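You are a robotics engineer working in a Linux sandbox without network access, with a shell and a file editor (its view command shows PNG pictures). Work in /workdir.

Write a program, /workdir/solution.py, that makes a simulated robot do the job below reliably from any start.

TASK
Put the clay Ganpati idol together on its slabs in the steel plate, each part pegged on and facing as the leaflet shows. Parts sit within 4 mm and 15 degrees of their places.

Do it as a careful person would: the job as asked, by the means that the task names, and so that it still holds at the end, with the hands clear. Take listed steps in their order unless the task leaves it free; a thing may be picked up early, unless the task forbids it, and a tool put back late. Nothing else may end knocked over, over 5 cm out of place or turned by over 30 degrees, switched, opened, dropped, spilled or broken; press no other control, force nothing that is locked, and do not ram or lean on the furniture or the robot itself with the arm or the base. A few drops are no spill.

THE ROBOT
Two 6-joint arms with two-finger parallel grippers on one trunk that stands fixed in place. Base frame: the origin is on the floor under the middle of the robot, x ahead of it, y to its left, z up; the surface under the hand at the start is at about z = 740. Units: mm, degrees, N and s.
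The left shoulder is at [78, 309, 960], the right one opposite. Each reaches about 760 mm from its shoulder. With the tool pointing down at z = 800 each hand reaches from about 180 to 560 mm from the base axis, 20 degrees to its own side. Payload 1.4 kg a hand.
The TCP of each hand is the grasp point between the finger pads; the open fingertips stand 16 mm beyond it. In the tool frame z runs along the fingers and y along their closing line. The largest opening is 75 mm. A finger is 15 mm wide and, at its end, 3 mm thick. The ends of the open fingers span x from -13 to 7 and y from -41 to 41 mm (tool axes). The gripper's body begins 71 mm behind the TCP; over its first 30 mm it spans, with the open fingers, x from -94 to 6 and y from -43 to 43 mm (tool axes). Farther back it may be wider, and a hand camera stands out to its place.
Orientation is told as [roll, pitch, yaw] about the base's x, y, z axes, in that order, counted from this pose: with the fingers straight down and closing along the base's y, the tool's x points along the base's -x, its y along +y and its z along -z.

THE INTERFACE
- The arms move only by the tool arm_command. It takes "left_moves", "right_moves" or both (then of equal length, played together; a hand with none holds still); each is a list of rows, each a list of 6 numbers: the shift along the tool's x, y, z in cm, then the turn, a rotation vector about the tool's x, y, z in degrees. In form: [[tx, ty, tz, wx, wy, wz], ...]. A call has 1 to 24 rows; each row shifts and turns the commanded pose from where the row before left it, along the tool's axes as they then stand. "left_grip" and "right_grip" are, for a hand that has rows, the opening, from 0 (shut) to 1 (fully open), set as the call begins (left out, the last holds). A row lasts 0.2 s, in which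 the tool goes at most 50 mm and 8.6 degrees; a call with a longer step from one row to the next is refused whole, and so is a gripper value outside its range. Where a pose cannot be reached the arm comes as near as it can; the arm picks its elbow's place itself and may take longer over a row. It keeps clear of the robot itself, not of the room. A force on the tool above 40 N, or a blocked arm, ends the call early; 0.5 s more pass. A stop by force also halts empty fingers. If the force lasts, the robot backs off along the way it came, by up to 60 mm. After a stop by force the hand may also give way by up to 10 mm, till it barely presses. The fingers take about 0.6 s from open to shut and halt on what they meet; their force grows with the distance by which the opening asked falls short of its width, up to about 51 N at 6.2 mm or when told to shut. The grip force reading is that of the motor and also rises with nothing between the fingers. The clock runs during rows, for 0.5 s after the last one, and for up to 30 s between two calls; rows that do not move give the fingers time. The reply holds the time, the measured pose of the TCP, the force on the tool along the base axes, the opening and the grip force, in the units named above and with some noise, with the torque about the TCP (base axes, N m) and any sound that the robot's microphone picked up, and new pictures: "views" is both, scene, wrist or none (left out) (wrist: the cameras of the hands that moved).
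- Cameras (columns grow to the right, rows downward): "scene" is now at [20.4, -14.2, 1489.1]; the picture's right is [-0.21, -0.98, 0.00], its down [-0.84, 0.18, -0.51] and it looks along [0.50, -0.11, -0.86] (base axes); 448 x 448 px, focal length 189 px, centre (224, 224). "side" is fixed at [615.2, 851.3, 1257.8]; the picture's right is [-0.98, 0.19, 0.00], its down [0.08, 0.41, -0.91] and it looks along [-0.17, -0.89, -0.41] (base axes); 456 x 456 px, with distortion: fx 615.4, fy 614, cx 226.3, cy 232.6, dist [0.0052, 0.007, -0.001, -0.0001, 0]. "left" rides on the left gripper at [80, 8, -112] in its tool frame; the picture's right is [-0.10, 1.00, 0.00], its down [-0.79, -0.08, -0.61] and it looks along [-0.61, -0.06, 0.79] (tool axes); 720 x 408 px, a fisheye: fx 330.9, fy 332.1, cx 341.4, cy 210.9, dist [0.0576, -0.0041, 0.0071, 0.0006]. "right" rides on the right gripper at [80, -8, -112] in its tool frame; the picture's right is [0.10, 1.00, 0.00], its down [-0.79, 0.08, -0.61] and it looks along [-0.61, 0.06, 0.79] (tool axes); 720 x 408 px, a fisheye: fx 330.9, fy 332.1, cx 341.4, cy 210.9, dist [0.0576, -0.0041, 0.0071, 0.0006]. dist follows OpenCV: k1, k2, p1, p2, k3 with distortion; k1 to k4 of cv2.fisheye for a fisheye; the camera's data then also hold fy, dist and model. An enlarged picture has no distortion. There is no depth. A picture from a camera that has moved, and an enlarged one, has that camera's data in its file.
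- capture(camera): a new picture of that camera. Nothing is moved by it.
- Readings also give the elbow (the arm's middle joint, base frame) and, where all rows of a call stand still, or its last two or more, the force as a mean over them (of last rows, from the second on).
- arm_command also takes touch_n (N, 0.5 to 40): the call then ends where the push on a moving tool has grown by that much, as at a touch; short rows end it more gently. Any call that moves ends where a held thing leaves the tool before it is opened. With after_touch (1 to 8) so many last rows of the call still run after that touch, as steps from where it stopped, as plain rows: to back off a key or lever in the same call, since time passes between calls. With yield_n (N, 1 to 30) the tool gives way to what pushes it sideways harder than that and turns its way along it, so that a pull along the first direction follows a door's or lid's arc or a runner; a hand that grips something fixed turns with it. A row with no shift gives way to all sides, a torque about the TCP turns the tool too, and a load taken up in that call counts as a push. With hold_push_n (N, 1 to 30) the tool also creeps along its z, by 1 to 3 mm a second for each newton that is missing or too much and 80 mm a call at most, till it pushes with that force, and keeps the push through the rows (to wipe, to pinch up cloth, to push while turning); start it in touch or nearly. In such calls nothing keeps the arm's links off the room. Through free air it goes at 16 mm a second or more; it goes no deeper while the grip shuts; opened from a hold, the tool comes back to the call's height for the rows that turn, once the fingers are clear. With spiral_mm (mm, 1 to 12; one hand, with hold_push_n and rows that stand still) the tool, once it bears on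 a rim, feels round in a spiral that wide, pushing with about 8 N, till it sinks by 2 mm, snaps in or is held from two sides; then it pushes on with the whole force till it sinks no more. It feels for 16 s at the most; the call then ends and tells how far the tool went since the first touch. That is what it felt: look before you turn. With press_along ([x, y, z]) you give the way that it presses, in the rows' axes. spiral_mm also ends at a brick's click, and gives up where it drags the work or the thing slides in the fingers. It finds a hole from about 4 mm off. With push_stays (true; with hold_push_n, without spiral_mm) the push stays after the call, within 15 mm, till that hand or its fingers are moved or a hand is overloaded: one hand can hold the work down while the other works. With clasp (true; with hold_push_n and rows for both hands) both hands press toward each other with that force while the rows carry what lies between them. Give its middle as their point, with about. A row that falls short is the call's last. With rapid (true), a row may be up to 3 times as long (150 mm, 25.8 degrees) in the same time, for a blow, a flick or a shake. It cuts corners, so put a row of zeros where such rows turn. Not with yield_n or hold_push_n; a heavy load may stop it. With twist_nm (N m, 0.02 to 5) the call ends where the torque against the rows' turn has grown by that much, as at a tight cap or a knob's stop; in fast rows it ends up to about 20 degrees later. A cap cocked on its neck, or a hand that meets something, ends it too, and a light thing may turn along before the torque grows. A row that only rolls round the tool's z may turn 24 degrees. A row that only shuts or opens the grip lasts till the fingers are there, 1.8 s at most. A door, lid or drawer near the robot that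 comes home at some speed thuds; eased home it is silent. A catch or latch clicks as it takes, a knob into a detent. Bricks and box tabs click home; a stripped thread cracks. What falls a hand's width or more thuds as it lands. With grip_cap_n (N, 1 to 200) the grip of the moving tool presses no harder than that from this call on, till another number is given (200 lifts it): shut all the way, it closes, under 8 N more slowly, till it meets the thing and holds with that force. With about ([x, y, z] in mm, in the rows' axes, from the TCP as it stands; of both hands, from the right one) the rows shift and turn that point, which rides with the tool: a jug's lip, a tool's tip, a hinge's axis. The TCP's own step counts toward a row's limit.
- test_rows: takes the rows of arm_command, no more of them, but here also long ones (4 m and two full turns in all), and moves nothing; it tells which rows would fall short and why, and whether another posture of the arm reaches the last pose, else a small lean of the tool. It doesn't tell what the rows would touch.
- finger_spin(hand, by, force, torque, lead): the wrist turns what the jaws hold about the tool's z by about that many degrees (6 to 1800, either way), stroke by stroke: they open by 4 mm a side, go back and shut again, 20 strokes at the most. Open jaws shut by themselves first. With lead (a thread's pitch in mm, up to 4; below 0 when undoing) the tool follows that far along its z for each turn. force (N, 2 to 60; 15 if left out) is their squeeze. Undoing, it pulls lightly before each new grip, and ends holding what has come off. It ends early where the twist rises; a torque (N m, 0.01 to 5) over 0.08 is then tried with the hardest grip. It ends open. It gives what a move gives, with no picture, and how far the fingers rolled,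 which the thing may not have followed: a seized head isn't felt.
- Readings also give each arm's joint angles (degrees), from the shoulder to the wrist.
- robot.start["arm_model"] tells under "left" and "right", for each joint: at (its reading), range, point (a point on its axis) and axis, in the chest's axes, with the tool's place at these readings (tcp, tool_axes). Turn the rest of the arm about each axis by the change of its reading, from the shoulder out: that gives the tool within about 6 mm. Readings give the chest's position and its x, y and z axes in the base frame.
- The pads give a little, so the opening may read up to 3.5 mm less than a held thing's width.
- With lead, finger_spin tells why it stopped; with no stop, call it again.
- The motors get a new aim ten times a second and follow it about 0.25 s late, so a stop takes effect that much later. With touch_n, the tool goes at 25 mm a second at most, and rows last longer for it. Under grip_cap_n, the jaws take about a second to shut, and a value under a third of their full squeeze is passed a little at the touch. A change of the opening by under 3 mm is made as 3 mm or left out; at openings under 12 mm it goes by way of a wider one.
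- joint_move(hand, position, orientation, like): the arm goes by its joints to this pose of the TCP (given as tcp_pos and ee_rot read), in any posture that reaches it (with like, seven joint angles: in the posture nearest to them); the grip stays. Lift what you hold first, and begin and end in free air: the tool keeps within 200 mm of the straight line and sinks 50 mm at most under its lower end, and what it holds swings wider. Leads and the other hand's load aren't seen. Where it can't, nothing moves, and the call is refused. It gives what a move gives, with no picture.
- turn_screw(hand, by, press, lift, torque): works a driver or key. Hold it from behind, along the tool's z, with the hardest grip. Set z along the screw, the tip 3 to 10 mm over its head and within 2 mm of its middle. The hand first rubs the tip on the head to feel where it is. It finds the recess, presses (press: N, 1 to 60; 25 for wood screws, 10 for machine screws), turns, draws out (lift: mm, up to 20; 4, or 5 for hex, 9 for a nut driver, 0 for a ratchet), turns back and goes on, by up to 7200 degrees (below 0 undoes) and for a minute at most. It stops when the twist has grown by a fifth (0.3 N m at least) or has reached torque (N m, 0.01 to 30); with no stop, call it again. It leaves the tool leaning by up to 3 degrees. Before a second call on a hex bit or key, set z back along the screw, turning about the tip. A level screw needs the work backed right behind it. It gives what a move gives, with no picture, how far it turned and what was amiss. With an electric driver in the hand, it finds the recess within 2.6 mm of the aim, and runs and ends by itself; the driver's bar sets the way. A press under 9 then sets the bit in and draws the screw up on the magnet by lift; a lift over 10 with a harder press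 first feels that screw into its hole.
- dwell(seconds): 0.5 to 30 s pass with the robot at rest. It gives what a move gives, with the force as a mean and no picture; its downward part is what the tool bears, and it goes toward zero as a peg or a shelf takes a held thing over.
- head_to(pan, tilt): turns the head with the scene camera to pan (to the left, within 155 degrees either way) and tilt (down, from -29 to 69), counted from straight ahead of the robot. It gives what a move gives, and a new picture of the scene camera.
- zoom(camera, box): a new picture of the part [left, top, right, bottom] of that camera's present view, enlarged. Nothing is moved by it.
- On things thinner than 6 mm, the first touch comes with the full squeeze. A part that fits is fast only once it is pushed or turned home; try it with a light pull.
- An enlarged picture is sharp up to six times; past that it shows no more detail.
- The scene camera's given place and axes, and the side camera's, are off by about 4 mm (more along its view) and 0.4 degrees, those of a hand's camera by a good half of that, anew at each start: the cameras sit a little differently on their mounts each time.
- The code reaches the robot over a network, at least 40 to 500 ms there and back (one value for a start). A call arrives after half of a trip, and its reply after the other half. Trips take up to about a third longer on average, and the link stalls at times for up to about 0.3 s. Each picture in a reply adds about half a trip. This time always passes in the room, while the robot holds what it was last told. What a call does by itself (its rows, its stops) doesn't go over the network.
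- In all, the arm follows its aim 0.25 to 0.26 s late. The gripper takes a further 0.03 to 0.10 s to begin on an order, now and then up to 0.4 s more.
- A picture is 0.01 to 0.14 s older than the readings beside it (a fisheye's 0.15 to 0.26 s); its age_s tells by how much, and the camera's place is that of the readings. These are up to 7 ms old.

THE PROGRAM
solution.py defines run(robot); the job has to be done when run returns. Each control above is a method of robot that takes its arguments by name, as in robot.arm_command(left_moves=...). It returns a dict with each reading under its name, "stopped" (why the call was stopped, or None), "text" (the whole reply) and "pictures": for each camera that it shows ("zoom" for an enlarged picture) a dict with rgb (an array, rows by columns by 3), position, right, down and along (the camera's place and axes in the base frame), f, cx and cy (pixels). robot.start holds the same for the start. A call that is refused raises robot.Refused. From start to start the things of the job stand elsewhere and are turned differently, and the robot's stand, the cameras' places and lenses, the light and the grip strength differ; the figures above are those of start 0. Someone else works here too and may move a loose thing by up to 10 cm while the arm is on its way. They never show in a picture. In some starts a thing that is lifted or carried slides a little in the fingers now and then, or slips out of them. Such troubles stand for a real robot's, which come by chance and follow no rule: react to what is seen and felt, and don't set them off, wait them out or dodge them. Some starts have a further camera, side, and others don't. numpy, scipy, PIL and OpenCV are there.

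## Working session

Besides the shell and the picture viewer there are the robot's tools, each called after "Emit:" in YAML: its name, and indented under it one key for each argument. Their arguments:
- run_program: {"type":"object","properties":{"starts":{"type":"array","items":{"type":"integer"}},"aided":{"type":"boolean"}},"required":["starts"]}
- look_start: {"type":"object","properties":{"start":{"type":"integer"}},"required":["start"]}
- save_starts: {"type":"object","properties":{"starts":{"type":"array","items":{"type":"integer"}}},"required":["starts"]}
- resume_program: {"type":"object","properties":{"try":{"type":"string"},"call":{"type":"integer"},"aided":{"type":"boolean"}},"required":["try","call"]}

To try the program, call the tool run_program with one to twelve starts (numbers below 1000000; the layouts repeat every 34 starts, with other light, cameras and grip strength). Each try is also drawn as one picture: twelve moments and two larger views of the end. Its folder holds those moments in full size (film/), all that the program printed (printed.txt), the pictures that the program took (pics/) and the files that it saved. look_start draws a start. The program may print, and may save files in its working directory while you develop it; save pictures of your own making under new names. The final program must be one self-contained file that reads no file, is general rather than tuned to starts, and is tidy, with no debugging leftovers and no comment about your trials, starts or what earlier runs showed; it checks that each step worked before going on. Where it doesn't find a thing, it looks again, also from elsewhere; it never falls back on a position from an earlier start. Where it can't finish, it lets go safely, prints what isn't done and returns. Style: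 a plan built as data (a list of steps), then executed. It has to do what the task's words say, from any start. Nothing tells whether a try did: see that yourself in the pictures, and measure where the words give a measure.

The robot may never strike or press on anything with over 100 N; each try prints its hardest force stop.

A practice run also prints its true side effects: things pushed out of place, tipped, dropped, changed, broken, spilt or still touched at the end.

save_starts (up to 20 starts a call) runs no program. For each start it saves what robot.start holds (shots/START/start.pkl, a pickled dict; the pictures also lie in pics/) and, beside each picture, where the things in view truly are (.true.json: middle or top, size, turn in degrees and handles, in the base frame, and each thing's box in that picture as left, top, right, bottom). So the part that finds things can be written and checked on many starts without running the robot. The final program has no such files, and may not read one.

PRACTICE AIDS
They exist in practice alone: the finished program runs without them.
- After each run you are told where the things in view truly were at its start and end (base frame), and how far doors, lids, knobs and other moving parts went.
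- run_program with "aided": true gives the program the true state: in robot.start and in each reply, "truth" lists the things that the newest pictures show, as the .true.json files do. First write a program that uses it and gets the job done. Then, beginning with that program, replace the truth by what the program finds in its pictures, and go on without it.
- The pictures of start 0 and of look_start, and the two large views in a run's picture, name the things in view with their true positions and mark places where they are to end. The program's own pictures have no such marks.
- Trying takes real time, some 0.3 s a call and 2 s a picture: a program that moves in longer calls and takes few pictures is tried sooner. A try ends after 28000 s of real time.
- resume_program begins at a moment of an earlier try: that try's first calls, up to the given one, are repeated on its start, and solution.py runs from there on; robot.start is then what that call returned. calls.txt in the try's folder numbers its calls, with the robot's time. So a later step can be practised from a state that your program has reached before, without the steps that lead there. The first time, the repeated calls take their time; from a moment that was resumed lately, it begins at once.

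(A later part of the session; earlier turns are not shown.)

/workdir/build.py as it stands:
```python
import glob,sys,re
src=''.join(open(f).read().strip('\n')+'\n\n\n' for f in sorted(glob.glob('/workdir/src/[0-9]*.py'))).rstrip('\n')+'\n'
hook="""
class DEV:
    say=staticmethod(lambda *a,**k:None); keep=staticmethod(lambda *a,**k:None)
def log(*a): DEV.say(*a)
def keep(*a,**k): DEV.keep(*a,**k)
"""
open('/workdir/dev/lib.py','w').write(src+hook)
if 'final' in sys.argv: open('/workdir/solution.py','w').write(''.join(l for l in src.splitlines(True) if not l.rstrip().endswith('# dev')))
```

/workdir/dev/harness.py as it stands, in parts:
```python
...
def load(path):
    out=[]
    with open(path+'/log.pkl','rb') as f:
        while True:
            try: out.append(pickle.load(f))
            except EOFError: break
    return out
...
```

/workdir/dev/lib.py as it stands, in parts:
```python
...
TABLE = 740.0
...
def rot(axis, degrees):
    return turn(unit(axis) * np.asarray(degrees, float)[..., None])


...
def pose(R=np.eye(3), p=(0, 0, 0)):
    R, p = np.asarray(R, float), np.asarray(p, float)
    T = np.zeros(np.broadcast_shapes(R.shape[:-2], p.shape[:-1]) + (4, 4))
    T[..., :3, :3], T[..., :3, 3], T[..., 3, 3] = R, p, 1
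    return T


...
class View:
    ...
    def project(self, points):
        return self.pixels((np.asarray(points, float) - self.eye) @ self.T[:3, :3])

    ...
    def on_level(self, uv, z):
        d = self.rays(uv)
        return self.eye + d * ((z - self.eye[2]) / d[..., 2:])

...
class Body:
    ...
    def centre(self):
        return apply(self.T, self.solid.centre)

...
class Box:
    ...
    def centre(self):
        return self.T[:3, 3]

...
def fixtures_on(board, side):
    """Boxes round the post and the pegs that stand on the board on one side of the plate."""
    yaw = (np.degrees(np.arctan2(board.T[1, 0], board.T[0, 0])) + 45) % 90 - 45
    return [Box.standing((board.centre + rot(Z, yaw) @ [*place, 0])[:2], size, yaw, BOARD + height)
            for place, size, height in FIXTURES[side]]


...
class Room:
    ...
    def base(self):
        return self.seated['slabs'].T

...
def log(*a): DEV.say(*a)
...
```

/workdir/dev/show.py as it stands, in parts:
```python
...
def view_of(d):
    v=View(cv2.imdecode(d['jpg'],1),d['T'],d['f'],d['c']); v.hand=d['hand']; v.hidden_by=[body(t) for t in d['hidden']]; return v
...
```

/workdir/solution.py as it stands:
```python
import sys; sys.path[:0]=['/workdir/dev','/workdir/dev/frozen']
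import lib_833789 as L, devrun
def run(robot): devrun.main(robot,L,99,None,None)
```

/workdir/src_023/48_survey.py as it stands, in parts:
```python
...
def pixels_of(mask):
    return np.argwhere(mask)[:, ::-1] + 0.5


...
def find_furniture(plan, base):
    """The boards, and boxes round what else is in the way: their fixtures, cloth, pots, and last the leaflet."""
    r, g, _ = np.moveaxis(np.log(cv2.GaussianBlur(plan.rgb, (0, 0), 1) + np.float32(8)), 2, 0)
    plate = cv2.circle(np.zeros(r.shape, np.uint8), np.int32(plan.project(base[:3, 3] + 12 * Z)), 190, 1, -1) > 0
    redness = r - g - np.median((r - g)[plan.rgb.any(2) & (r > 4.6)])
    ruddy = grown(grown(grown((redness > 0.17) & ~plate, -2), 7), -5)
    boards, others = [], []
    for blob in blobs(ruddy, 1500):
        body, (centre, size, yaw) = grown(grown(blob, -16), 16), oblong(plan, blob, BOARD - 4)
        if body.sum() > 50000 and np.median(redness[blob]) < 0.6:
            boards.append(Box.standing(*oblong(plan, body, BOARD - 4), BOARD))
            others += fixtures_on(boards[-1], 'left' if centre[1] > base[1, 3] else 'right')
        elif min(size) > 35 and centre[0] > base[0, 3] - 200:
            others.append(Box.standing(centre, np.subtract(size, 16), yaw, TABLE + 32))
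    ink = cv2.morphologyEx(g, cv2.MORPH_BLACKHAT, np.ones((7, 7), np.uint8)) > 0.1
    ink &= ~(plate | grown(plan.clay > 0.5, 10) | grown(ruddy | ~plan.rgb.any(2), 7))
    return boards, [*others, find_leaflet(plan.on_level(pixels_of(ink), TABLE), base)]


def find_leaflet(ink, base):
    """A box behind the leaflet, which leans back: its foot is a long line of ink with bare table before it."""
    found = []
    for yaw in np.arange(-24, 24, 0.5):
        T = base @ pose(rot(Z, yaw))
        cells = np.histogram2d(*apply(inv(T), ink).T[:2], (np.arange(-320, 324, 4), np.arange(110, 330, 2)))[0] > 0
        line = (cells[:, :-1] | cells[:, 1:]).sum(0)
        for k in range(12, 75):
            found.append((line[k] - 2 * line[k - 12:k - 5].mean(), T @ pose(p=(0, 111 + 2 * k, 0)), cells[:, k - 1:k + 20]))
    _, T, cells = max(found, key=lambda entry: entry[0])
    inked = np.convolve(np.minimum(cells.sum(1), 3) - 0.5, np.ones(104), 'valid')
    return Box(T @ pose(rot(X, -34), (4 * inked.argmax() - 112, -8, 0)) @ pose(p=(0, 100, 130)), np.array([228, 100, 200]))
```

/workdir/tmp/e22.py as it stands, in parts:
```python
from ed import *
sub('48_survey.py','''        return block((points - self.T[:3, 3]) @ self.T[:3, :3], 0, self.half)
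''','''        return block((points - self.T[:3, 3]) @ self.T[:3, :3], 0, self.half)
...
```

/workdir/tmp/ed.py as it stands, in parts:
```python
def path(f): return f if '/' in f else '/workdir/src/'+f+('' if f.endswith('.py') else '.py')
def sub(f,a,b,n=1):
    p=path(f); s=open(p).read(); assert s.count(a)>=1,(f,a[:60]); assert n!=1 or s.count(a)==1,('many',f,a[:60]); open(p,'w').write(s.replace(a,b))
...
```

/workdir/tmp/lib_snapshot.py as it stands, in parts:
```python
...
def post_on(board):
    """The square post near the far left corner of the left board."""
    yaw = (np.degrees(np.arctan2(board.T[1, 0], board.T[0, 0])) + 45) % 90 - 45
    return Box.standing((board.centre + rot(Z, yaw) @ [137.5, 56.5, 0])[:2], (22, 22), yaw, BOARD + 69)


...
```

Emit:
look_start:
  start: 27

```text
t: 0.0
left_tcp_pos: [320.0, 232.8, 1011.6]
left_ee_rot: [0.2, 0.0, 0.1]
left_ft_force: [-0.7, -0.2, 0.4]
left_torque: [-0.02, 0.0, 0.01]
left_finger_gap: 74.9
left_finger_force: 0.1
left_joint angles: [12.6, 8.9, 0.0, 87.8, 83.3, 90.2, 12.7]
left_elbow: [119.0, 287.0, 1221.0]
right_tcp_pos: [290.4, -414.3, 957.2]
right_ee_rot: [-0.8, 0.4, -0.1]
right_ft_force: [-0.7, -0.2, -0.1]
right_torque: [0.02, -0.03, 0.0]
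right_finger_gap: 74.9
right_finger_force: 0.0
right_joint angles: [-22.2, 5.8, 0.0, 103.7, 70.5, 90.9, -22.1]
right_elbow: [103.1, -318.0, 1223.1]
chest position: [-0.1, -0.1, 960.1]
chest axes: [[1.0, 0.0004, 0.0], [-0.0004, 1.0, 0.0], [0.0, 0.0, 1.0]]
head pan, tilt: [-0.9, 67.4]
pictures: runs/024_start27/pics/000_scene.png, runs/024_start27/pics/000_right.png, runs/024_start27/pics/000_left.png, runs/024_start27/pics/000_side.png
```

View /workdir/runs/024_start27/pics/000_side.png

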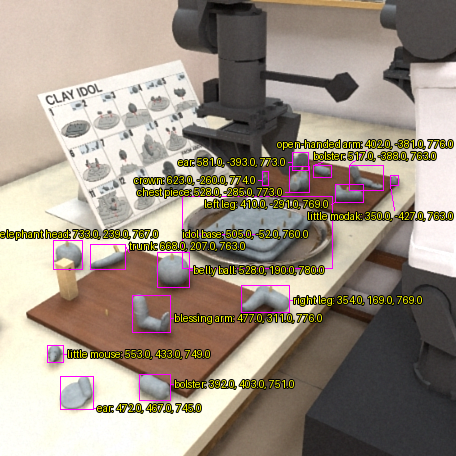

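```bash
cd /workdir; cat dev/devrun.py mk.py dev/off.py tmp/fb3.py tmp/rt.py tmp/rt2.py
```

```text
"""Development wrapper: logs calls, keeps pictures of the fits, saves and restores the job's state."""
import sys,os,pickle,time,traceback; sys.path.insert(0,'/workdir/dev')
import numpy as np, cv2
np.set_printoptions(precision=1,suppress=True,linewidth=220)
def kname(L,solid):
    for n in 'SLABS BOLSTER BELLY RIGHT_LEG LEFT_LEG CHEST BLESSING_ARM OPEN_ARM HEAD TRUNK EAR CROWN MOUSE MODAK HALO FINGER WRIST'.split():
        if getattr(L,n).__dict__.get('solid') is solid: return n
def pv(L,v): return dict(jpg=cv2.imencode('.jpg',v.rgb,[cv2.IMWRITE_JPEG_QUALITY,96,cv2.IMWRITE_JPEG_SAMPLING_FACTOR,cv2.IMWRITE_JPEG_SAMPLING_FACTOR_444])[1],T=v.T,f=v.f,c=v.c,hand=v.hand,hidden=[(kname(L,b.solid),b.T) for b in v.hidden_by])
def pp(L,p): return p and (kname(L,p.solid),p.T,p.share,p.sure)
def up(L,t):
    if t is None: return None
    p=L.Piece(getattr(L,t[0]),t[1],t[2]); p.sure=t[3]; return p
def dump(L,job):
    r=job.room
    return dict(boards=[(b.T,b.half) for b in r.boards],furniture=[(b.T,b.half) for b in r.furniture],loose=[pp(L,p) for p in r.loose],seated={n:pp(L,p) for n,p in r.seated.items()},
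        planner=job.planner and (job.planner.step.name,job.planner.lying,[]),arms=[dict(errors=a.model.errors,mount=a.model.nominal_mount,lens=(a.lens.f,a.lens.c,a.lens.fisheye),aim=a.aim,known=a.aim_known,load=pp(L,a.load),barred=a.barred,motors=a.motors,gap=a.gap) for a in job.rig.arms],
        scene_error=job.scout.scene_error,inspected=list(job.scout.inspected))
def restore(L,job,d):
    r=L.Room(np.eye(4),[L.Box(*b) for b in d['boards']],[L.Box(*b) for b in d['furniture']]); r.loose=[up(L,t) for t in d['loose']]; r.seated={n:up(L,t) for n,t in d['seated'].items()}; job.rig.room=r
    for a,s in zip(job.rig.arms,d['arms']):
        a.model.nominal_mount=s['mount']; a.model.set(s['errors']); a.lens=L.View(np.zeros((408,720,3),np.uint8),np.eye(4),*s['lens']); a.aim,a.aim_known,a.load,a.barred,a.motors,a.gap=s['aim'],s['known'],up(L,s['load']),s['barred'],s['motors'],s['gap']
    if job.holder: job.holder.load.sure=True
    if job.holder and d.get('planner'): n,T,c=d['planner']; job.planner=L.Planner(job.rig.arms,r,L.STEPS[n],L.Piece(job.holder.load.kind,T),[])
    r.furniture=[L.Box(L.shifted(b.T,-23*L.Z),b.half-[8,8,0]) if abs(b.T[2,3]-695)<6 else b for b in r.furniture]
    job.scout.scene_error,job.scout.inspected=d['scene_error'],d['inspected']
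class Rec:
    def __init__(s,robot,L):
        s.r=robot; s.L=L; s.start=robot.start; s.Refused=robot.Refused; s.n=0; s.troubles=0; s.cap=1e9; s.last=robot.start; s.f=open('log.pkl','ab'); s.rec('start',{},robot.start); L.DEV.say=s.say; L.DEV.keep=s.keep
    def put(s,e): pickle.dump(e,s.f); s.f.flush()
    def rec(s,name,args,r):
        e={k:v for k,v in r.items() if k!='pictures' and (k!='text' or r.get('stopped') or name=='test_rows' or 'sound' in v or 'reach' in v)}; e.update(_name=name,_args=args,_n=s.n,pictures={k:{**p,'rgb':None} for k,p in r.get('pictures',{}).items()}); s.put(e)
    def say(s,*a):
        s.troubles+=a[0]=='TROUBLE'
        with open('say.txt','a') as f: print(s.n,'t%.0f'%s.last.get('t',0),*(round(float(x),2) if isinstance(x,float) else x for x in a),file=f)
    def keep(s,what,*a):
        L=s.L; e=dict(_name=what,_n=s.n,t=s.last.get('t'))
        if what=='creep': e.update(v=a)
        elif what=='state': e.update(state=dump(L,a[0]),step=a[1].name); s.say('STATE',a[1].name,'cpu %.0f'%time.process_time())
        elif what=='plan': e.update(view=pv(L,a[0]),loose=[pp(L,p) for p in a[1].loose])
        elif what=='confirm': e.update(shots=[dict(view=pv(L,v),things={'p':pp(L,a[0])[:2]},blockers=[(kname(L,b.solid),b.T) for b in a[2] if hasattr(b,'solid')],matches={}) for v in L.close_ups(a[0],a[1])],share=a[0].share)
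        else: e.update(shots=[dict(view=pv(L,sh.view),T0=sh.picture.T,things={(n if isinstance(n,str) else 'p'):(kname(L,so),L.end_of(ch)) for n,(so,ch) in sh.things.items()},
             blockers=[(kname(L,b.solid),b.T) for b in sh.blockers if b not in sh.picture.hidden_by and hasattr(b,'solid')],matches={(n if isinstance(n,str) else 'p'):m for n,m in sh.matches.items()}) for sh in a[0]])
        s.put(e)
    def __getattr__(s,name):
        def f(**a):
            if s.last.get('t',0)>s.cap or os.path.exists('/workdir/KILL'): s.say('CAP'); raise SystemExit
            try: r=getattr(s.r,name)(**a)
            except s.Refused as e: s.say('REFUSED',name,str(e)[:200]); raise
            s.n+=1
            if 't' in r and 'left_tcp_pos' in r: s.last=r
            if r.get('stopped'): s.say('STOPPED',r['stopped'][:160])
            s.rec(name,a,r); return r
        return f
def main(robot,L,steps=99,state=None,only=None,cap=5400,troubles=18):
    r=Rec(robot,L)
    try:
        if state:
            folder,n=state; E=[]
            with open(folder+'/log.pkl','rb') as f:
                while not (E and E[-1]['_name']=='state' and E[-1]['_n']>=n): E.append(pickle.load(f))
            r.start={**robot.start,'pictures':pickle.load(open('/workdir/shots/0/start.pkl','rb'))['pictures']}
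            L.Job.prepare=lambda job:restore(L,job,E[-1]['state']) or True
        if only:
            def pick(job):
                s=next((s for s in L.PLAN if s.name in only and s.name not in job.room.seated and job.setbacks[s.name]<L.PATIENCE),None)
                if s is None: raise SystemExit
                return s
            L.Job.next_step=pick; cap,troubles=600+450*len(only),6
        go=L.Job.advance
        def limited(job,step):
            if len(job.room.seated)>steps or os.path.exists('/workdir/STOP') or r.troubles>=troubles: raise SystemExit
            go(job,step)
        L.Job.advance=limited; r.cap=r.start.get('t',0)+cap
        L.run(r)
    except SystemExit: pass
    except Exception: r.say(traceback.format_exc()); print(traceback.format_exc()[-600:])
    r.say('END cpu %.0f'%time.process_time())
"""python mk.py [steps] [folder call]: builds a development solution.py with a frozen copy of the library."""
import sys,os,shutil,time
os.system('python /workdir/build.py'); name='lib_%d'%(time.time()%1e6); os.makedirs('/workdir/dev/frozen',exist_ok=True); shutil.copy('/workdir/dev/lib.py',f'/workdir/dev/frozen/{name}.py')
steps=int(sys.argv[1]) if len(sys.argv)>1 else 99; state=('/workdir/'+sys.argv[2],int(sys.argv[3])) if len(sys.argv)>3 else None
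open('/workdir/solution.py','w').write(f"import sys; sys.path[:0]=['/workdir/dev','/workdir/dev/frozen']\nimport {name} as L, devrun\ndef run(robot): devrun.main(robot,L,{steps},{state},{os.environ.get('ONLY') and os.environ['ONLY'].split(',')})\n")
"""Offline: job_at(run, call) restores the job as it stood at the last STATE before a call."""
import sys; sys.path.insert(0,'/workdir/dev')
from data import *
import lib, devrun
class Fake:
    Refused=RuntimeError
    def __init__(s): s.start=pickle.load(open('/workdir/shots/0/start.pkl','rb'))
def job_at(run,n):
    last=None
    with open('/workdir/runs/%s/log.pkl'%run,'rb') as f:
        while True:
            try: e=pickle.load(f)
            except Exception: break
            if e['_n']>n: break
            if e['_name']=='state': last=e
    job=Job(Fake()); devrun.restore(lib,job,last['state']); return job,STEPS[last['step']]
lib.DEV.say=lambda *a:print(*a); lib.DEV.keep=lambda *a:None
import sys,glob; sys.path.insert(0,'/workdir/dev')
from show import *
np.set_printoptions(precision=0,suppress=True,linewidth=200)
lib.DEV.say=lambda *a:None
for n,p,s in pickle.load(open('/workdir/tmp/plans.pkl','rb')):
    plan=view_of(p['view']); base=s['seated']['slabs'][1]
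    B,F=find_furniture(plan,base)
    B.sort(key=lambda b:-b.centre[1])
    print(n,*[(b.centre[:2],np.sort(b.half[:2])) for b in B],'|',*[(f.centre[:2],f.half[0].round()) for f in F if f.half[0]>12],rotvec(F[-1].T[:3,:3]),s["furniture"][-1][0][:2,3])
from sv2 import *
class Fake:
    def __init__(s): s.start=pickle.load(open('shots/0/start.pkl','rb'))
def world(s):
    B,boards,others=pickle.load(open(f'tmp/room_{s}.pkl','rb'))[:3]; P=pickle.load(open(f'tmp/poses_{s}.pkl','rb')); B=B.copy(); B[2,3]=TABLE
    others=[post_on(b) for b in boards if b.centre[1]>B[1,3]]+[b for b in others if b.half[0]!=13]; others=[Box(shifted(b.T,-23*Z),b.half-[8,8,0]) if abs(b.T[2,3]-695)<6 else b for b in others]; room=Room(B,boards,others); r=Fake(); A=[Arm(r,h) for h in HANDS]; A[0].other,A[1].other=A[1],A[0]
    for i,k in KIND.items(): p=Piece(K[k],set_down(K[k],P[i],boards)); p.sure=True; room.loose.append(p)
    return room,A
if __name__=='__main__':
  for s in map(int,sys.argv[1:]):
    room,A=world(s); print('start',s,room.base[:2,3])
    for st in PLAN:
        L=[]; DEV.say=lambda *a:L.append(' '.join(map(str,a)).replace('np.float64','').replace("'",'').replace('(','').replace(')',''))
        c=[p for p in room.loose if p.kind is st.kind]; p=min(c,key=lambda p:norm(p.centre-room.seat(st)[:3,3])); t=time.process_time()
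        try:
            arm,G,w=Planner(A,room,st,p).first_grasp(p.T); o='%s w%.0f tilt%.0f/%.0f'%(arm.hand,w,angle((p.T@inv(G))[:3,2],-Z),angle(G[2,:3],-Z))
        except Trouble as e: o='FAIL'
        print(' %-8s %.0fs'%(st.name[:8],time.process_time()-t),o,'; '.join(L),flush=True)
        room.loose.remove(p); p.T=room.seat(st); room.seated[st.name]=p
from rt import *
import resource
def do(A,room,st,p,keep=None,depth=0):
    L=[]; DEV.say=lambda *a:L.append(a); P=Planner(A,room,st,p,[],False,keep); f=P.first_grasp(); o=''
    if f is None:
        h=P.hindrance()
        if h is None or depth>1: return 'FAIL'
        o='[%s:%s]'%(h[0].kind.shape.__name__[:5],do(A,room,[s for s in PLAN if s.kind is h[0].kind][0],h[0],h[1],depth+1))
        return o if 'FAIL' in o else o+do(A,room,st,p,keep,depth+1)
    arm,G,w=f; b=min([(c,'' if a[0]=='direct' else x[0]) for a in L for c,x in a[-1]]); o='%s%.0f%s'%(arm.hand[0].upper(),*b)
    if b[0]>30 or keep is not None:
        arm.load=Piece(p.kind,G); arm.gap=w-1.5; r=P.onward(arm); arm.load=None; arm.gap=75
        if r.action=='rest':
            p.T=r.tool@G
            if keep is None: o+='>'+(do(A,room,st,p,None,depth+1) if depth<2 else 'FAIL')
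    return o
ONLY=os.environ.get("ONLY","").split(",")
for s in map(int,sys.argv[1:]):
    room,A=world(s); out=[]; t=time.process_time()
    for st in PLAN:
        c=[p for p in room.loose if p.kind is st.kind]; p=min(c,key=lambda p:norm(p.centre-room.seat(st)[:3,3]))
        if ONLY==[""] or st.kind.shape.__name__ in ONLY: out.append(st.kind.shape.__name__[:4]+":"+do(A,room,st,p))
        room.loose.remove(p); p.T=room.seat(st); room.seated[st.name]=p
    print(s,'%.0fs %dMB'%(time.process_time()-t,resource.getrusage(0).ru_maxrss/1024),*out,flush=True)
```

```bash
cd /workdir; cat > tmp/v27.py <<'E'
import sys; sys.path.insert(0,'/workdir/dev')
from show import *
E=[]
with open('/workdir/runs/023_start27/log.pkl','rb') as f:
    while True:
        try: e=pickle.load(f)
        except Exception: break
        if e['_name']=='plan': E.append(e)
v=view_of(E[0]['view']); print(v.rgb.shape)
c=v.project(np.array([505,-50,760.])).astype(int)
a=cv2.resize(v.rgb[c[1]-200:c[1]+200,c[0]-200:c[0]+200],None,fx=1.5,fy=1.5)
b=cv2.resize(v.rgb,None,fx=600/v.rgb.shape[0],fy=600/v.rgb.shape[0])
cv2.imwrite('/workdir/tmp/a.png',np.hstack([a,b])[...,::-1])
E
python tmp/v27.py; ls runs/023_start27/pics | head -50 | tail -30
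```

```text
(936, 1704, 3)
017_zoom.json
017_zoom.png
018_zoom.json
018_zoom.png
019_zoom.json
019_zoom.png
020_zoom.json
020_zoom.png
021_zoom.json
021_zoom.png
022_zoom.json
022_zoom.png
023_zoom.json
023_zoom.png
024_zoom.json
024_zoom.png
025_zoom.json
025_zoom.png
034_zoom.json
034_zoom.png
044_zoom.json
044_zoom.png
054_zoom.json
054_zoom.png
059_zoom.json
059_zoom.png
066_zoom.json
066_zoom.png
073_zoom.json
073_zoom.png
```

View /workdir/tmp/a.png

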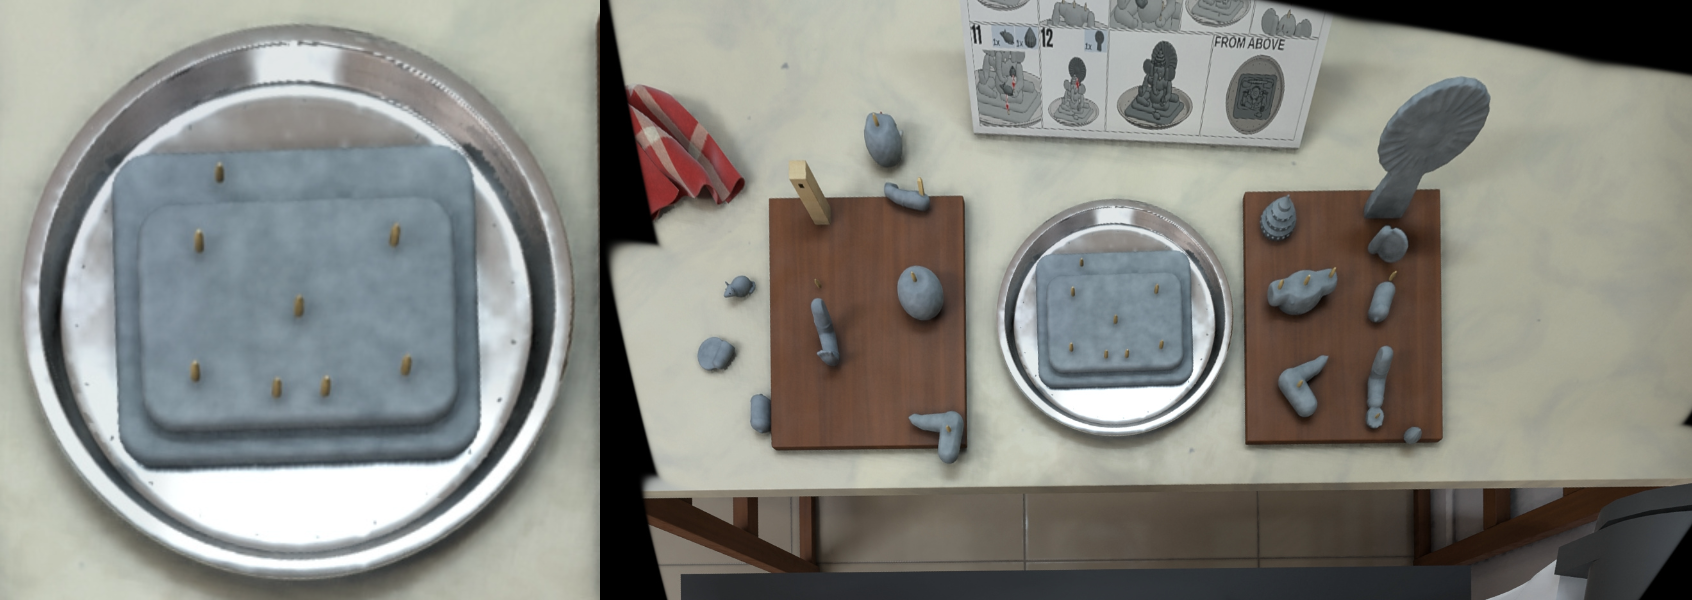

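```bash
cd /workdir; python - <<'E'
import json,glob
for s in range(20):
    f=glob.glob(f'shots/{s}/pics/*scene*.true.json') or glob.glob(f'shots/{s}/**/*.true.json',recursive=True)
    d=json.load(open(f[0]))
    if s==0: print(f[0], str(d)[:600])
    T=d if isinstance(d,list) else d.get('things',d)
    print(s,[(t['name'][:5],t.get('turn',t.get('turn_deg'))) for t in T if t['name'][:5] in('belly','idol ','crown')])
E
cat src/54_grasps.py
```

```text
shots/0/pics/000_scene.true.json {'time_s': 0.0, 'things': [{'name': 'idol base', 'centre': [475.0, -196.0, 760.0], 'size': [300.0, 300.0, 40.0], 'yaw': -89.0, 'tilt': 0, 'foot_top_z': [740.0, 780.0], 'box': [209, 189, 274, 244]}, {'name': 'belly ball', 'centre': [478.0, 40.0, 780.0], 'size': [56.0, 56.0, 56.0], 'yaw': -90.0, 'tilt': 0, 'foot_top_z': [752.0, 808.0], 'box': [184, 215, 197, 228]}, {'name': 'chest piece', 'centre': [479.0, -447.0, 773.0], 'size': [81.0, 44.0, 42.0], 'yaw': -78.0, 'tilt': 0, 'foot_top_z': [752.0, 794.0], 'box': [284, 197, 301, 208]}, {'name': 'right leg', 'centre': [274.0, 16.0, 759.0], 'size': [
0 [('idol ', None), ('belly', None), ('crown', None)]
1 [('idol ', None), ('belly', None), ('crown', None)]
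2 [('idol ', None), ('belly', None), ('crown', None)]
3 [('idol ', None), ('belly', None), ('crown', None)]
4 [('idol ', None), ('belly', None), ('crown', None)]
5 [('idol ', None), ('belly', None), ('crown', None)]
6 [('idol ', None), ('belly', None), ('crown', None)]
7 [('idol ', None), ('belly', None), ('crown', None)]
8 [('idol ', None), ('belly', None), ('crown', None)]
9 [('idol ', None), ('belly', None), ('crown', None)]
10 [('idol ', None), ('belly', None), ('crown', None)]
11 [('idol ', None), ('belly', None), ('crown', None)]
12 [('idol ', None), ('belly', None), ('crown', None)]
13 [('idol ', None), ('belly', None), ('crown', None)]
14 [('idol ', None), ('belly', None), ('crown', None)]
15 [('idol ', None), ('belly', None), ('crown', None)]
16 [('idol ', None), ('belly', None), ('crown', None)]
17 [('idol ', None), ('belly', None), ('crown', None)]
18 [('idol ', None), ('belly', None), ('crown', None)]
19 [('idol ', None), ('belly', None), ('crown', None)]

# ======================================================================== ways to hold a part

STAND_OFF = 50.0
TO_TAKE, TO_LEAVE = 12.0, 7.0
PINCH, HALO_DISC = np.array([1.0, 0, 6]), np.array([0, 0.4, 27.6])
ON_THE_PAD = np.array([[1, 0, 1], [1, 0, 7], [1, 0, 11], [1, 0, 13.5], [5, 0, 12]])
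FINGER_CORNERS = np.array([[7, 2, 16, 0], [-4, 2, 16, 0], [7, 22, -55, 0], [-47, 13, -29, 0], [-90, 20, -55, 0.0]])
WRIST_CORES = np.array([[-80, 30, -74, 14], [-80, -30, -74, 14], [-8, 30, -74, 14], [-8, -30, -74, 14], [87, 0, -121.5, 14],
                        *WRIST_MOTORS])


@functools.cache
def pinches(kind):
    """Pairs of spots on a part's skin that flat pads can squeeze, with the line of each squeeze and its cost."""
    solid = kind.solid
    random = np.random.default_rng(0)
    starts, normals = np.split(random.choice(np.c_[solid.points, solid.normals], 16000), 2, 1)
    lines = normals + random.normal(0, 0.1, normals.shape)
    lines[abs(lines[:, 2]) < 0.12, 2] = 0
    lines = unit(lines)
    ends = starts - 2 * lines
    for _ in range(24):
        ends += solid.distance(ends)[:, None] * lines
    across = bearing(*np.meshgrid(np.arange(0, 180, 6), np.arange(-75, 76, 15))).reshape(-1, 3)
    upper = starts[starts[:, 2] > starts[:, 2].min() + 5]
    extremes = np.array([upper[[(upper @ line).argmax(), (upper @ line).argmin()]] for line in across])
    skews = np.r_[angle(normals, lines) + angle(solid.slope(ends), -lines), 1.5 * angle(extremes[:, 0] - extremes[:, 1], across)]
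    spots, lines = np.r_[np.stack([starts, ends], 1), extremes][skews < 28], np.r_[lines, across][skews < 28]
    skews = skews[skews < 28]
    middles, widths = spots.mean(1), np.einsum('ij,ij->i', spots[:, 0] - spots[:, 1], lines)
    ring = 2.2 * bearing(np.arange(0, 360, 45), 0) @ np.swapaxes(frame(lines, [1, 0.3, 0.2]), 1, 2)
    sharp = solid.distance(spots[:, :, None] + ring[:, None]).max(2)
    lever = abs(np.einsum('ij,ij->i', kind.hole - middles, np.cross(lines, kind.way_in)))
    costs = ((skews / 12) ** 2 + (norm(np.cross(solid.centroid - middles, lines)) / (6 + solid.radius / 3)) ** 2
             + (lever / 14) ** 2 + 2 * np.minimum(sharp.max(1), 1) ** 2)
    good = (widths > 4) & (widths < 63) & (sharp.min(1) < 1)
    return spots[good], lines[good], widths[good], costs[good]


def spread_pinches(kind, up):
    """The best pinch of each neighbourhood; those come first that are level as the part lies or as it will stand."""
    spots, lines, widths, costs = pinches(kind)
    turns, middles = rot(Z, np.arange(kind.alike) * 360 / kind.alike), spots.mean(1)
    ranks = np.where(costs < 10, costs + np.minimum(12 * abs(lines @ np.c_[Z, up]).min(1), 2.5), np.inf)
    while np.isfinite(ranks.min()):
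        k = ranks.argmin()
        yield spots[k], lines[k], widths[k], costs[k]
        for R in turns:
            near = norm(middles - R @ middles[k]) < 2 + kind.solid.radius / (4 if abs(lines[k, 2]) > 0.8 or kind is HALO else 8)
            ranks[near & (abs(lines @ R @ lines[k]) > 0.96)] = np.inf


def on_the_pad(x, z):
    return (x < 5.5) & (z < 14.5) & (z - x < 18)


def grasps_of(kind, up):
    """Poses of a part in the tool's axes in which the fingers can take it, with the width and the cost of each.

    up is the way up in the part's axes as it lies."""
    swing, flip = (a.ravel() for a in np.meshgrid(np.arange(0, 360, 12), [0, 180]))
    in_tool = pose((rot(Z, flip) @ rot(Y, swing))[:, None], ON_THE_PAD).reshape(-1, 4, 4)
    skin, found = thinned(kind.solid.points, 2500), []
    for spots, line, width, cost in spread_pinches(kind, up):
        to_pinch = inv(pose(frame(line, -up if abs(line @ up) < 0.9 else up[[1, 2, 0]])[:, [1, 2, 0]], spots.mean(0)))
        points, (x, _, z) = apply(to_pinch, skin), apply(in_tool @ to_pinch, spots).T
        fits = on_the_pad(x, z).all(0)
        edges = (z.max(0) / 10) ** 4 + (np.maximum(x.max(0), 0) / 4.4) ** 4
        fits &= WRIST.solid.distance(apply(in_tool, points[:150])).min(1) > 9
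        points = mirror(apply(in_tool, points[abs(points[:, 1]) > width / 2 - 1][:300]), Y) - Y * width / 2
        for spare, least in ((3, 0.5), (TO_TAKE, 2.5)):
            fits &= FINGER.solid.distance(points - Y * spare / 2).min(1, initial=9) > least
        edges += np.maximum(3 - FINGER.solid.distance(points[:, points[0, :, 1] > 2]).min(1, initial=3), 0)
        found += [(G @ to_pinch, width, cost + edge) for G, edge in zip(in_tool[fits], edges[fits])]
    return found


def slipperiness(piece, grasps, widths):
    """What it costs that a part is apt to turn or slip in grasps.

    The trunk slips when held by its tail. The heavy halo needs the pads well inside its disc; pinched askew, it turns
    the board that it is pegged on."""
    pads = apply(inv(grasps), PINCH)
    if piece.kind is TRUNK:
        return 5 * (widths < 6.5) + (np.minimum(pads[:, 2] + 15, 0) / 12) ** 2
    if piece.kind is not HALO:
        return 25 * (widths < 6.5) * (piece.kind is not EAR)
    x, _, z = (pads - HALO_DISC).T
    sound = (abs(grasps[:, 1, 1]) > 0.95) & (np.hypot(x, z) < 42)
    skew = np.degrees(np.arccos(np.minimum(abs(grasps[:, 1, 1]), 1)))
    return np.where(sound, (x / 15) ** 2 + (skew / 4) ** 2, 25 if piece.T[2, 2] < 0.75 else 200)


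def squared(kind, grasp):
    """A part's pose in the tool's axes once the pads have shut on it: the halo's flat faces turn into them."""
    if kind is not HALO or abs(grasp[1, 1]) < 0.95:
        return grasp
    grasp = turned(grasp, np.degrees(np.cross(grasp[:3, 1] * np.sign(grasp[1, 1]), Y)), PINCH)
    return shifted(grasp, -apply(grasp, HALO_DISC)[1] * Y)


def alike_poses(kind, T, most=ROUND):
    """The poses (alike, ..., 4, 4) in which a part looks as it does at T."""
    count = min(kind.alike, most)
    return np.array([T @ pose(rot(Z, 360 * k / count)) for k in range(count)])


def backed(tools, distance):
    return tools @ pose(p=-np.multiply.outer(distance, Z))


def crowding(gaps):
    """What it costs to come so near to something with the fingers."""
    return np.where(gaps > 0.3, 9 / (np.clip(gaps, 0, 8) + 1) - 1, np.inf)


class Visits:
    """What it costs an arm to take or leave a part with its tool at each pose of a table; a column's rows are choices.

    The empty hand comes or goes along its fingers, opened by spare; the loaded one by lift. Costs are first told by
    reach and posture alone; check() adds what the nearness of obstacles costs, which may be undercut by grace.
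    Postures cost more that leave the joints less than slack to make up for a part that turns in the fingers."""

    def __init__(self, arm, tools, widths, costs, spare, lift, obstacles, grace=0.0, slack=0.0):
        self.arm, self.tools, self.spare, self.lift, self.obstacles = arm, tools, spare, lift, obstacles
        self.widths, self.grace = np.broadcast_to(widths, tools.shape[:2]), grace
        self.cost, self.checked = np.full(tools.shape[:2], np.inf), np.zeros(tools.shape[:2], bool)
        near = (norm(tools[..., :3, 3] - SHOULDER[arm.hand]) < 780) & (tools[..., 2, 3] - 100 * tools[..., 2, 2] > TABLE)
        for cells in np.array_split(np.argwhere(near), 1 + near.sum() // 4000):
            T = tools[tuple(cells.T)]
            q, margin = arm.solve(np.array([T, shifted(T, lift), backed(T, STAND_OFF)]))
            cells, T, elbow, margin = (a[margin.min(0) > 2.5] for a in (cells, T, q[0, :, 2], margin.min(0)))
            corners = FINGER_CORNERS + np.multiply.outer(self.widths[tuple(cells.T)] + spare, [[0, 0.5, 0, 0]])
            clear = np.min([clearance(obstacles, carried(T, balls), 1)
                            for balls in (corners, corners * [1, -1, 1, 1], WRIST_CORES)], 0) > 0.9 - grace
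            posture = 9 / np.maximum(margin, 1) + np.maximum(slack - margin, 0) + (angle(T[:, :3, 2], -Z) / 60) ** 2 + 3 * T[:, 2, 1] ** 2
            self.cost[tuple(cells.T)] = np.where(clear, posture + (np.maximum(70 - elbow, 0) / 20) ** 2, np.inf)
        self.cost += costs

    def check(self, rows, columns):
        new = ~self.checked[rows, columns] & np.isfinite(self.cost[rows, columns])
        self.checked[rows, columns] = True
        rows, columns = rows[new], columns[new]
        for spare, back, lift in ((1, 0, 0), (0, 0, 0), (1, 18, 0), (0, 0, 0.4), (1, STAND_OFF, 0), (0, 0, 1)):
            q = self.arm.solve(shifted(backed(self.tools[rows, columns], back), lift * self.lift))[0]
            gaps = self.arm.leeway(q, self.widths[rows, columns] + spare * self.spare, self.obstacles)
            self.cost[rows, columns] += np.where(self.arm.allowed(q), crowding(gaps + self.grace) / 4, np.inf)
            clear = np.isfinite(self.cost[rows, columns])
            rows, columns = rows[clear], columns[clear]

    def best(self, column):
        return self.tools[self.cost[:, column].argmin(), column]


def cheapest(visits, count=1, costs=0.0):
    """The columns that cost least for all visits together, and their costs."""
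    for _ in range(40):
        total = costs + sum(visit.cost.min(0) for visit in visits)
        order = np.argsort(total)[:np.isfinite(total).sum()]
        known = np.all([visit.checked[visit.cost[:, order].argmin(0), order] for visit in visits], 0)
        if known[:count].all():
            break
        for visit in visits:
            rows = np.argsort(visit.cost[:, order[~known][:32]], 0)[:1 + 32 // (~known).sum()]
            visit.check(rows.ravel(), np.resize(order[~known][:32], rows.size))
    return order[known][:count], total[order[known][:count]]


def resemble(grasps, grasp):
    return ((np.einsum('ijk,jk', grasps[:, :3, :3], grasp[:3, :3]) > 2.9)
            & (norm(inv(grasps)[:, :3, 3] - inv(grasp)[:3, 3]) < 10))


def varied(visits, grasps, costs, count):
    """The cheapest of the grasps for a visit, leaving out those that are much like a cheaper one; and their costs."""
    costs, chosen, totals = costs.copy(), [], []
    while len(chosen) < count and len((batch := cheapest([visits], 30, costs))[0]):
        for k, total in zip(*batch):
            if np.isfinite(costs[k]):
                chosen, totals = chosen + [k], totals + [total]
                costs[resemble(grasps, grasps[k])] = np.inf
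    return np.array(chosen, int), np.array(totals)


def squeezed(solid, skin, grasp):
    """A grasp centred on what lies between the fingers, with its width and cost. skin holds points and their normals.

    The flat faces of the halo turn into the pads when they are pinched askew."""
    points = apply(grasp, skin[:, :3])
    covered = np.flatnonzero(on_the_pad(points[:, 0], points[:, 2]))
    if len(covered) < 20 or WRIST.solid.distance(points[:150]).min() < 9:
        return grasp, 0.0, np.inf
    ends = covered[np.argsort(points[covered, 1])][[[0, 1, 2, 3], [-1, -2, -3, -4]]]
    spots, normals = points[ends].mean(1), skin[ends, 3:].mean(1) @ grasp[:3, :3].T
    line = spots[1] - spots[0]
    if solid is HALO.solid and abs(grasp[1, 1]) > 0.95:
        line = grasp[:3, 1] * line[1] / grasp[1, 1]
    skew = max(angle([-normals[0], normals[1], Y], line).max(), angle(normals[1] - normals[0], Y))
    lever = norm(np.cross(points.mean(0) - spots.mean(0), unit(line))) / (6 + solid.radius / 3)
    cost = 6 + (skew / 9) ** 2 + lever ** 2 + 30 * (skew > 25) + 100 * (not 4 < line[1] < 63)
    return shifted(grasp, -spots[:, 1].mean() * Y), line[1], cost


def makeshift_grasps(arm, piece, usual, lift, obstacles):
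    """Like grasps_of, for a part that is hard to get at: poses that the arm can take are tried, and the best varied.

    The first ones are the usual grasps set askew, and poses that point away from the shoulder."""
    solid, outward, count = piece.solid, piece.centre - SHOULDER[arm.hand], 40000
    spread = RANDOM.choice([0.3, 1], count)
    axes = (rot(Z, np.degrees(np.arctan2(outward[1], outward[0])) + spread * RANDOM.laplace(0, 40, count))
            @ rot(Y, spread * RANDOM.triangular(-43, 0, 52, count) - 52) @ DOWN @ rot(Z, RANDOM.laplace(0, 20, count)))
    tools = RANDOM.permutation(np.r_[
        pose(axes, apply(piece.T, RANDOM.choice(solid.points, count)) - axes @ [3, 0, 12]),
        RANDOM.choice(alike_poses(piece.kind, piece.T), count) @ inv(RANDOM.choice(usual, count))
        @ nudge(RANDOM.normal(0, (10, 6, 10, 2, 1, 3), (count, 6)))])
    skin, found = thinned(np.c_[solid.points, solid.normals], 3000), []
    for _ in range(4):
        tools = tools[np.isfinite(Visits(arm, tools[None], 0, 0, 0, lift, obstacles).cost[0])][:800]
        if not len(tools):
            break
        grasps, widths, costs = map(np.array, zip(*(squeezed(solid, skin, grasp) for grasp in inv(tools) @ piece.T)))
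        totals = costs + slipperiness(piece, grasps, widths)
        visits = Visits(arm, piece.T @ inv(grasps)[None], widths, totals, TO_TAKE, lift, obstacles)
        best = np.argsort(visits.cost[0])[:120]
        visits.check(0 * best, best)
        found += [(grasps[k], widths[k], costs[k]) for k in best if visits.cost[0, k] < np.inf]
        parents = tools[np.argsort(np.minimum(visits.cost[0] + 20 * ~visits.checked[0], totals + 40))[:40]]
        tools = RANDOM.choice(parents, 6000) @ nudge(RANDOM.normal(0, (3, 2, 4, 2, 1, 2), (6000, 6)))
    return found
```

```bash
cd /workdir; python - <<'E'
import json,glob
for s in range(20):
    d=json.load(open(f'shots/{s}/pics/000_scene.true.json'))
    print(s,[(t['name'][:5],t['yaw']) for t in d['things'] if t['name'][:5] in('belly','idol ','crown')],end='; ')
E
cd tmp; cat > e44.py <<'E'
from ed import *
sub('48_survey.py',"find_leaflet(plan.on_level(pixels_of(ink), TABLE), base)]","find_leaflet(plan.on_level(pixels_of(ink), TABLE), base[:3, 3])]")
sub('48_survey.py',"def find_leaflet(ink, base):","def find_leaflet(ink, plate):")
sub('48_survey.py',"T = base @ pose(rot(Z, yaw))\n","T = pose(rot(Z, yaw - 90), plate)\n")
E
cat ed.py; python e44.py; cd ..; python build.py; grep -n "base" src/50_pegs.py src/60_arm.py | head -20
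```

```text
0 [('idol ', -89.0), ('belly', -90.0), ('crown', -91.0)]; 1 [('idol ', -88.0), ('belly', -90.0), ('crown', -130.0)]; 2 [('idol ', -92.0), ('belly', -90.0), ('crown', -90.0)]; 3 [('idol ', -90.0), ('belly', -90.0), ('crown', 111.0)]; 4 [('idol ', -89.0), ('belly', -90.0), ('crown', -90.0)]; 5 [('idol ', -88.0), ('belly', -90.0), ('crown', -90.0)]; 6 [('idol ', -90.0), ('belly', -90.0), ('crown', -87.0)]; 7 [('idol ', -90.0), ('belly', -90.0), ('crown', 102.0)]; 8 [('idol ', -89.0), ('belly', -90.0), ('crown', -90.0)]; 9 [('idol ', -90.0), ('belly', -90.0), ('crown', -89.0)]; 10 [('idol ', -90.0), ('belly', -90.0), ('crown', 172.0)]; 11 [('idol ', -90.0), ('belly', -88.0), ('crown', -41.0)]; 12 [('idol ', -90.0), ('belly', -90.0), ('crown', -90.0)]; 13 [('idol ', -91.0), ('belly', -90.0), ('crown', -90.0)]; 14 [('idol ', -89.0), ('belly', -91.0), ('crown', -167.0)]; 15 [('idol ', -89.0), ('belly', -90.0), ('crown', -93.0)]; 16 [('idol ', -93.0), ('belly', -92.0), ('crown', -90.0)]; 17 [('idol ', -92.0), ('belly', -90.0), ('crown', -90.0)]; 18 [('idol ', -90.0), ('belly', -90.0), ('crown', -92.0)]; 19 [('idol ', -90.0), ('belly', -90.0), ('crown', 76.0)]; def path(f): return f if '/' in f else '/workdir/src/'+f+('' if f.endswith('.py') else '.py')
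def sub(f,a,b,n=1):
    p=path(f); s=open(p).read(); assert s.count(a)>=1,(f,a[:60]); assert n!=1 or s.count(a)==1,('many',f,a[:60]); open(p,'w').write(s.replace(a,b))
def cut(f,a,b,new):
    """replaces from a up to (not including) b; b None = end"""
    p=path(f); s=open(p).read(); i=s.index(a); j=len(s) if b is None else s.index(b,i+1); open(p,'w').write(s[:i]+new+s[j:])
src/50_pegs.py:32:def match_base_pegs(view, base, reach):
src/50_pegs.py:33:    """Which of the base's pegs show where, if they lie within reach (mm) of their expected places."""
src/50_pegs.py:34:    scale = view.scale(base[:3, 3])
src/50_pegs.py:35:    spots, expected = peg_spots(view, scale), view.project(apply(base, BASE_PEGS))
src/50_pegs.py:64:def calibrate(sightings, models, base):
src/50_pegs.py:65:    """Fits the arms' errors and the base's place to all sightings; gives that place and each sighting's miss."""
src/50_pegs.py:69:        return shifted(base @ pose(rot(Z, x[2])), (x[0], x[1], 0))
src/50_pegs.py:75:        return [(s.view.at(next(cameras[s.view.hand])).project(pegs[s.pegs]) - s.pixels) / s.view.scale(base[:3, 3])
```

```bash
cd /workdir; cat > tmp/vb.py <<'E'
import sys; sys.path.insert(0,'/workdir/dev')
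from show import *
out=[]
for run in ('022_start103','022_start110','022_start112'):
  with open(f'/workdir/runs/{run}/log.pkl','rb') as f:
    n=0
    while n<4:
        try: e=pickle.load(f)
        except Exception: break
        if e['_name'] in('confirm','sight') and e['shots'][0]['things']['p'][0]=='BELLY':
            for sh in e['shots'][-2:]:
                out.append(cv2.resize(view_of(sh['view']).rgb,(250,250))); n+=1
cv2.imwrite('/workdir/tmp/a.png',np.vstack([np.hstack(out[:6]),np.hstack(out[6:12])])[...,::-1])
E
python tmp/vb.py
```

```text
(no output)
```

View /workdir/tmp/a.png

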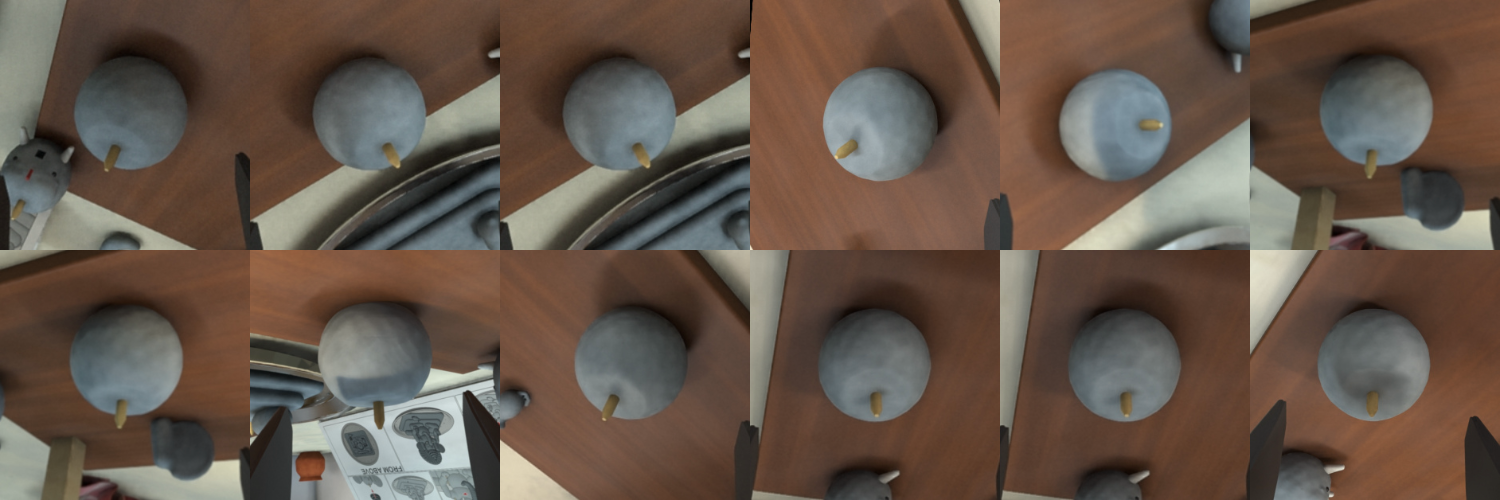

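```bash
cd /workdir; python - <<'E'
s=open('tmp/rt.py').read()
s=s.replace("others=[post_on(b) for b in boards if b.centre[1]>B[1,3]]+[b for b in others if b.half[0]!=13]","others=[f for b in boards for f in fixtures_on(b,'left' if b.centre[1]>B[1,3] else 'right')]+[b for b in others if b.half[0]!=13]; B=B@pose(rot(Z,float(os.environ.get('TURN',0))))")
open('tmp/rt.py','w').write(s)
E
(TURN=180 timeout 560 python tmp/rt2.py 12 0 > tmp/o1.txt 2>&1 &) ; TURN=180 timeout 560 python tmp/rt2.py 15 1 > tmp/o2.txt 2>&1; sleep 5; cat tmp/o1.txt tmp/o2.txt
```

```text
Traceback (most recent call last):
  File "/workdir/tmp/rt2.py", line 19, in <module>
    room,A=world(s); out=[]; t=time.process_time()
           ~~~~~^^^
  File "/workdir/tmp/rt.py", line 5, in world
    B,boards,others=pickle.load(open(f'tmp/room_{s}.pkl','rb'))[:3]; P=pickle.load(open(f'tmp/poses_{s}.pkl','rb')); B=B.copy(); B[2,3]=TABLE
                                                                                   ~~~~^^^^^^^^^^^^^^^^^^^^^^^^^^^
FileNotFoundError: [Errno 2] No such file or directory: 'tmp/poses_12.pkl'
15 128s 272MB bols:R4 bols:L4 bell:L2 righ:R7 left:R6 mous:L10 ches:R2 bles:L8r open:R5 head:L12 trun:L25r ear:R4 ear:L16p crow:R6 moda:R7 halo:R31>R2
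1 145s 280MB bols:R4 bols:L6 bell:R2 righ:R5 left:R5 mous:L16r ches:R2 bles:L9r open:R9 head:L7r trun:L34p>R18p ear:R11 ear:L19p crow:[halo:R25r]R8 moda:R6 halo:R2
```

```bash
cd /workdir; rm -f STOP KILL; python mk.py; cat solution.py; rm -rf src_025; cp -r src src_025; df -h /workdir | tail -1
```

```text
import sys; sys.path[:0]=['/workdir/dev','/workdir/dev/frozen']
import lib_834927 as L, devrun
def run(robot): devrun.main(robot,L,99,None,None)
/dev/vda        252G  5.3G   76G   7% /
```

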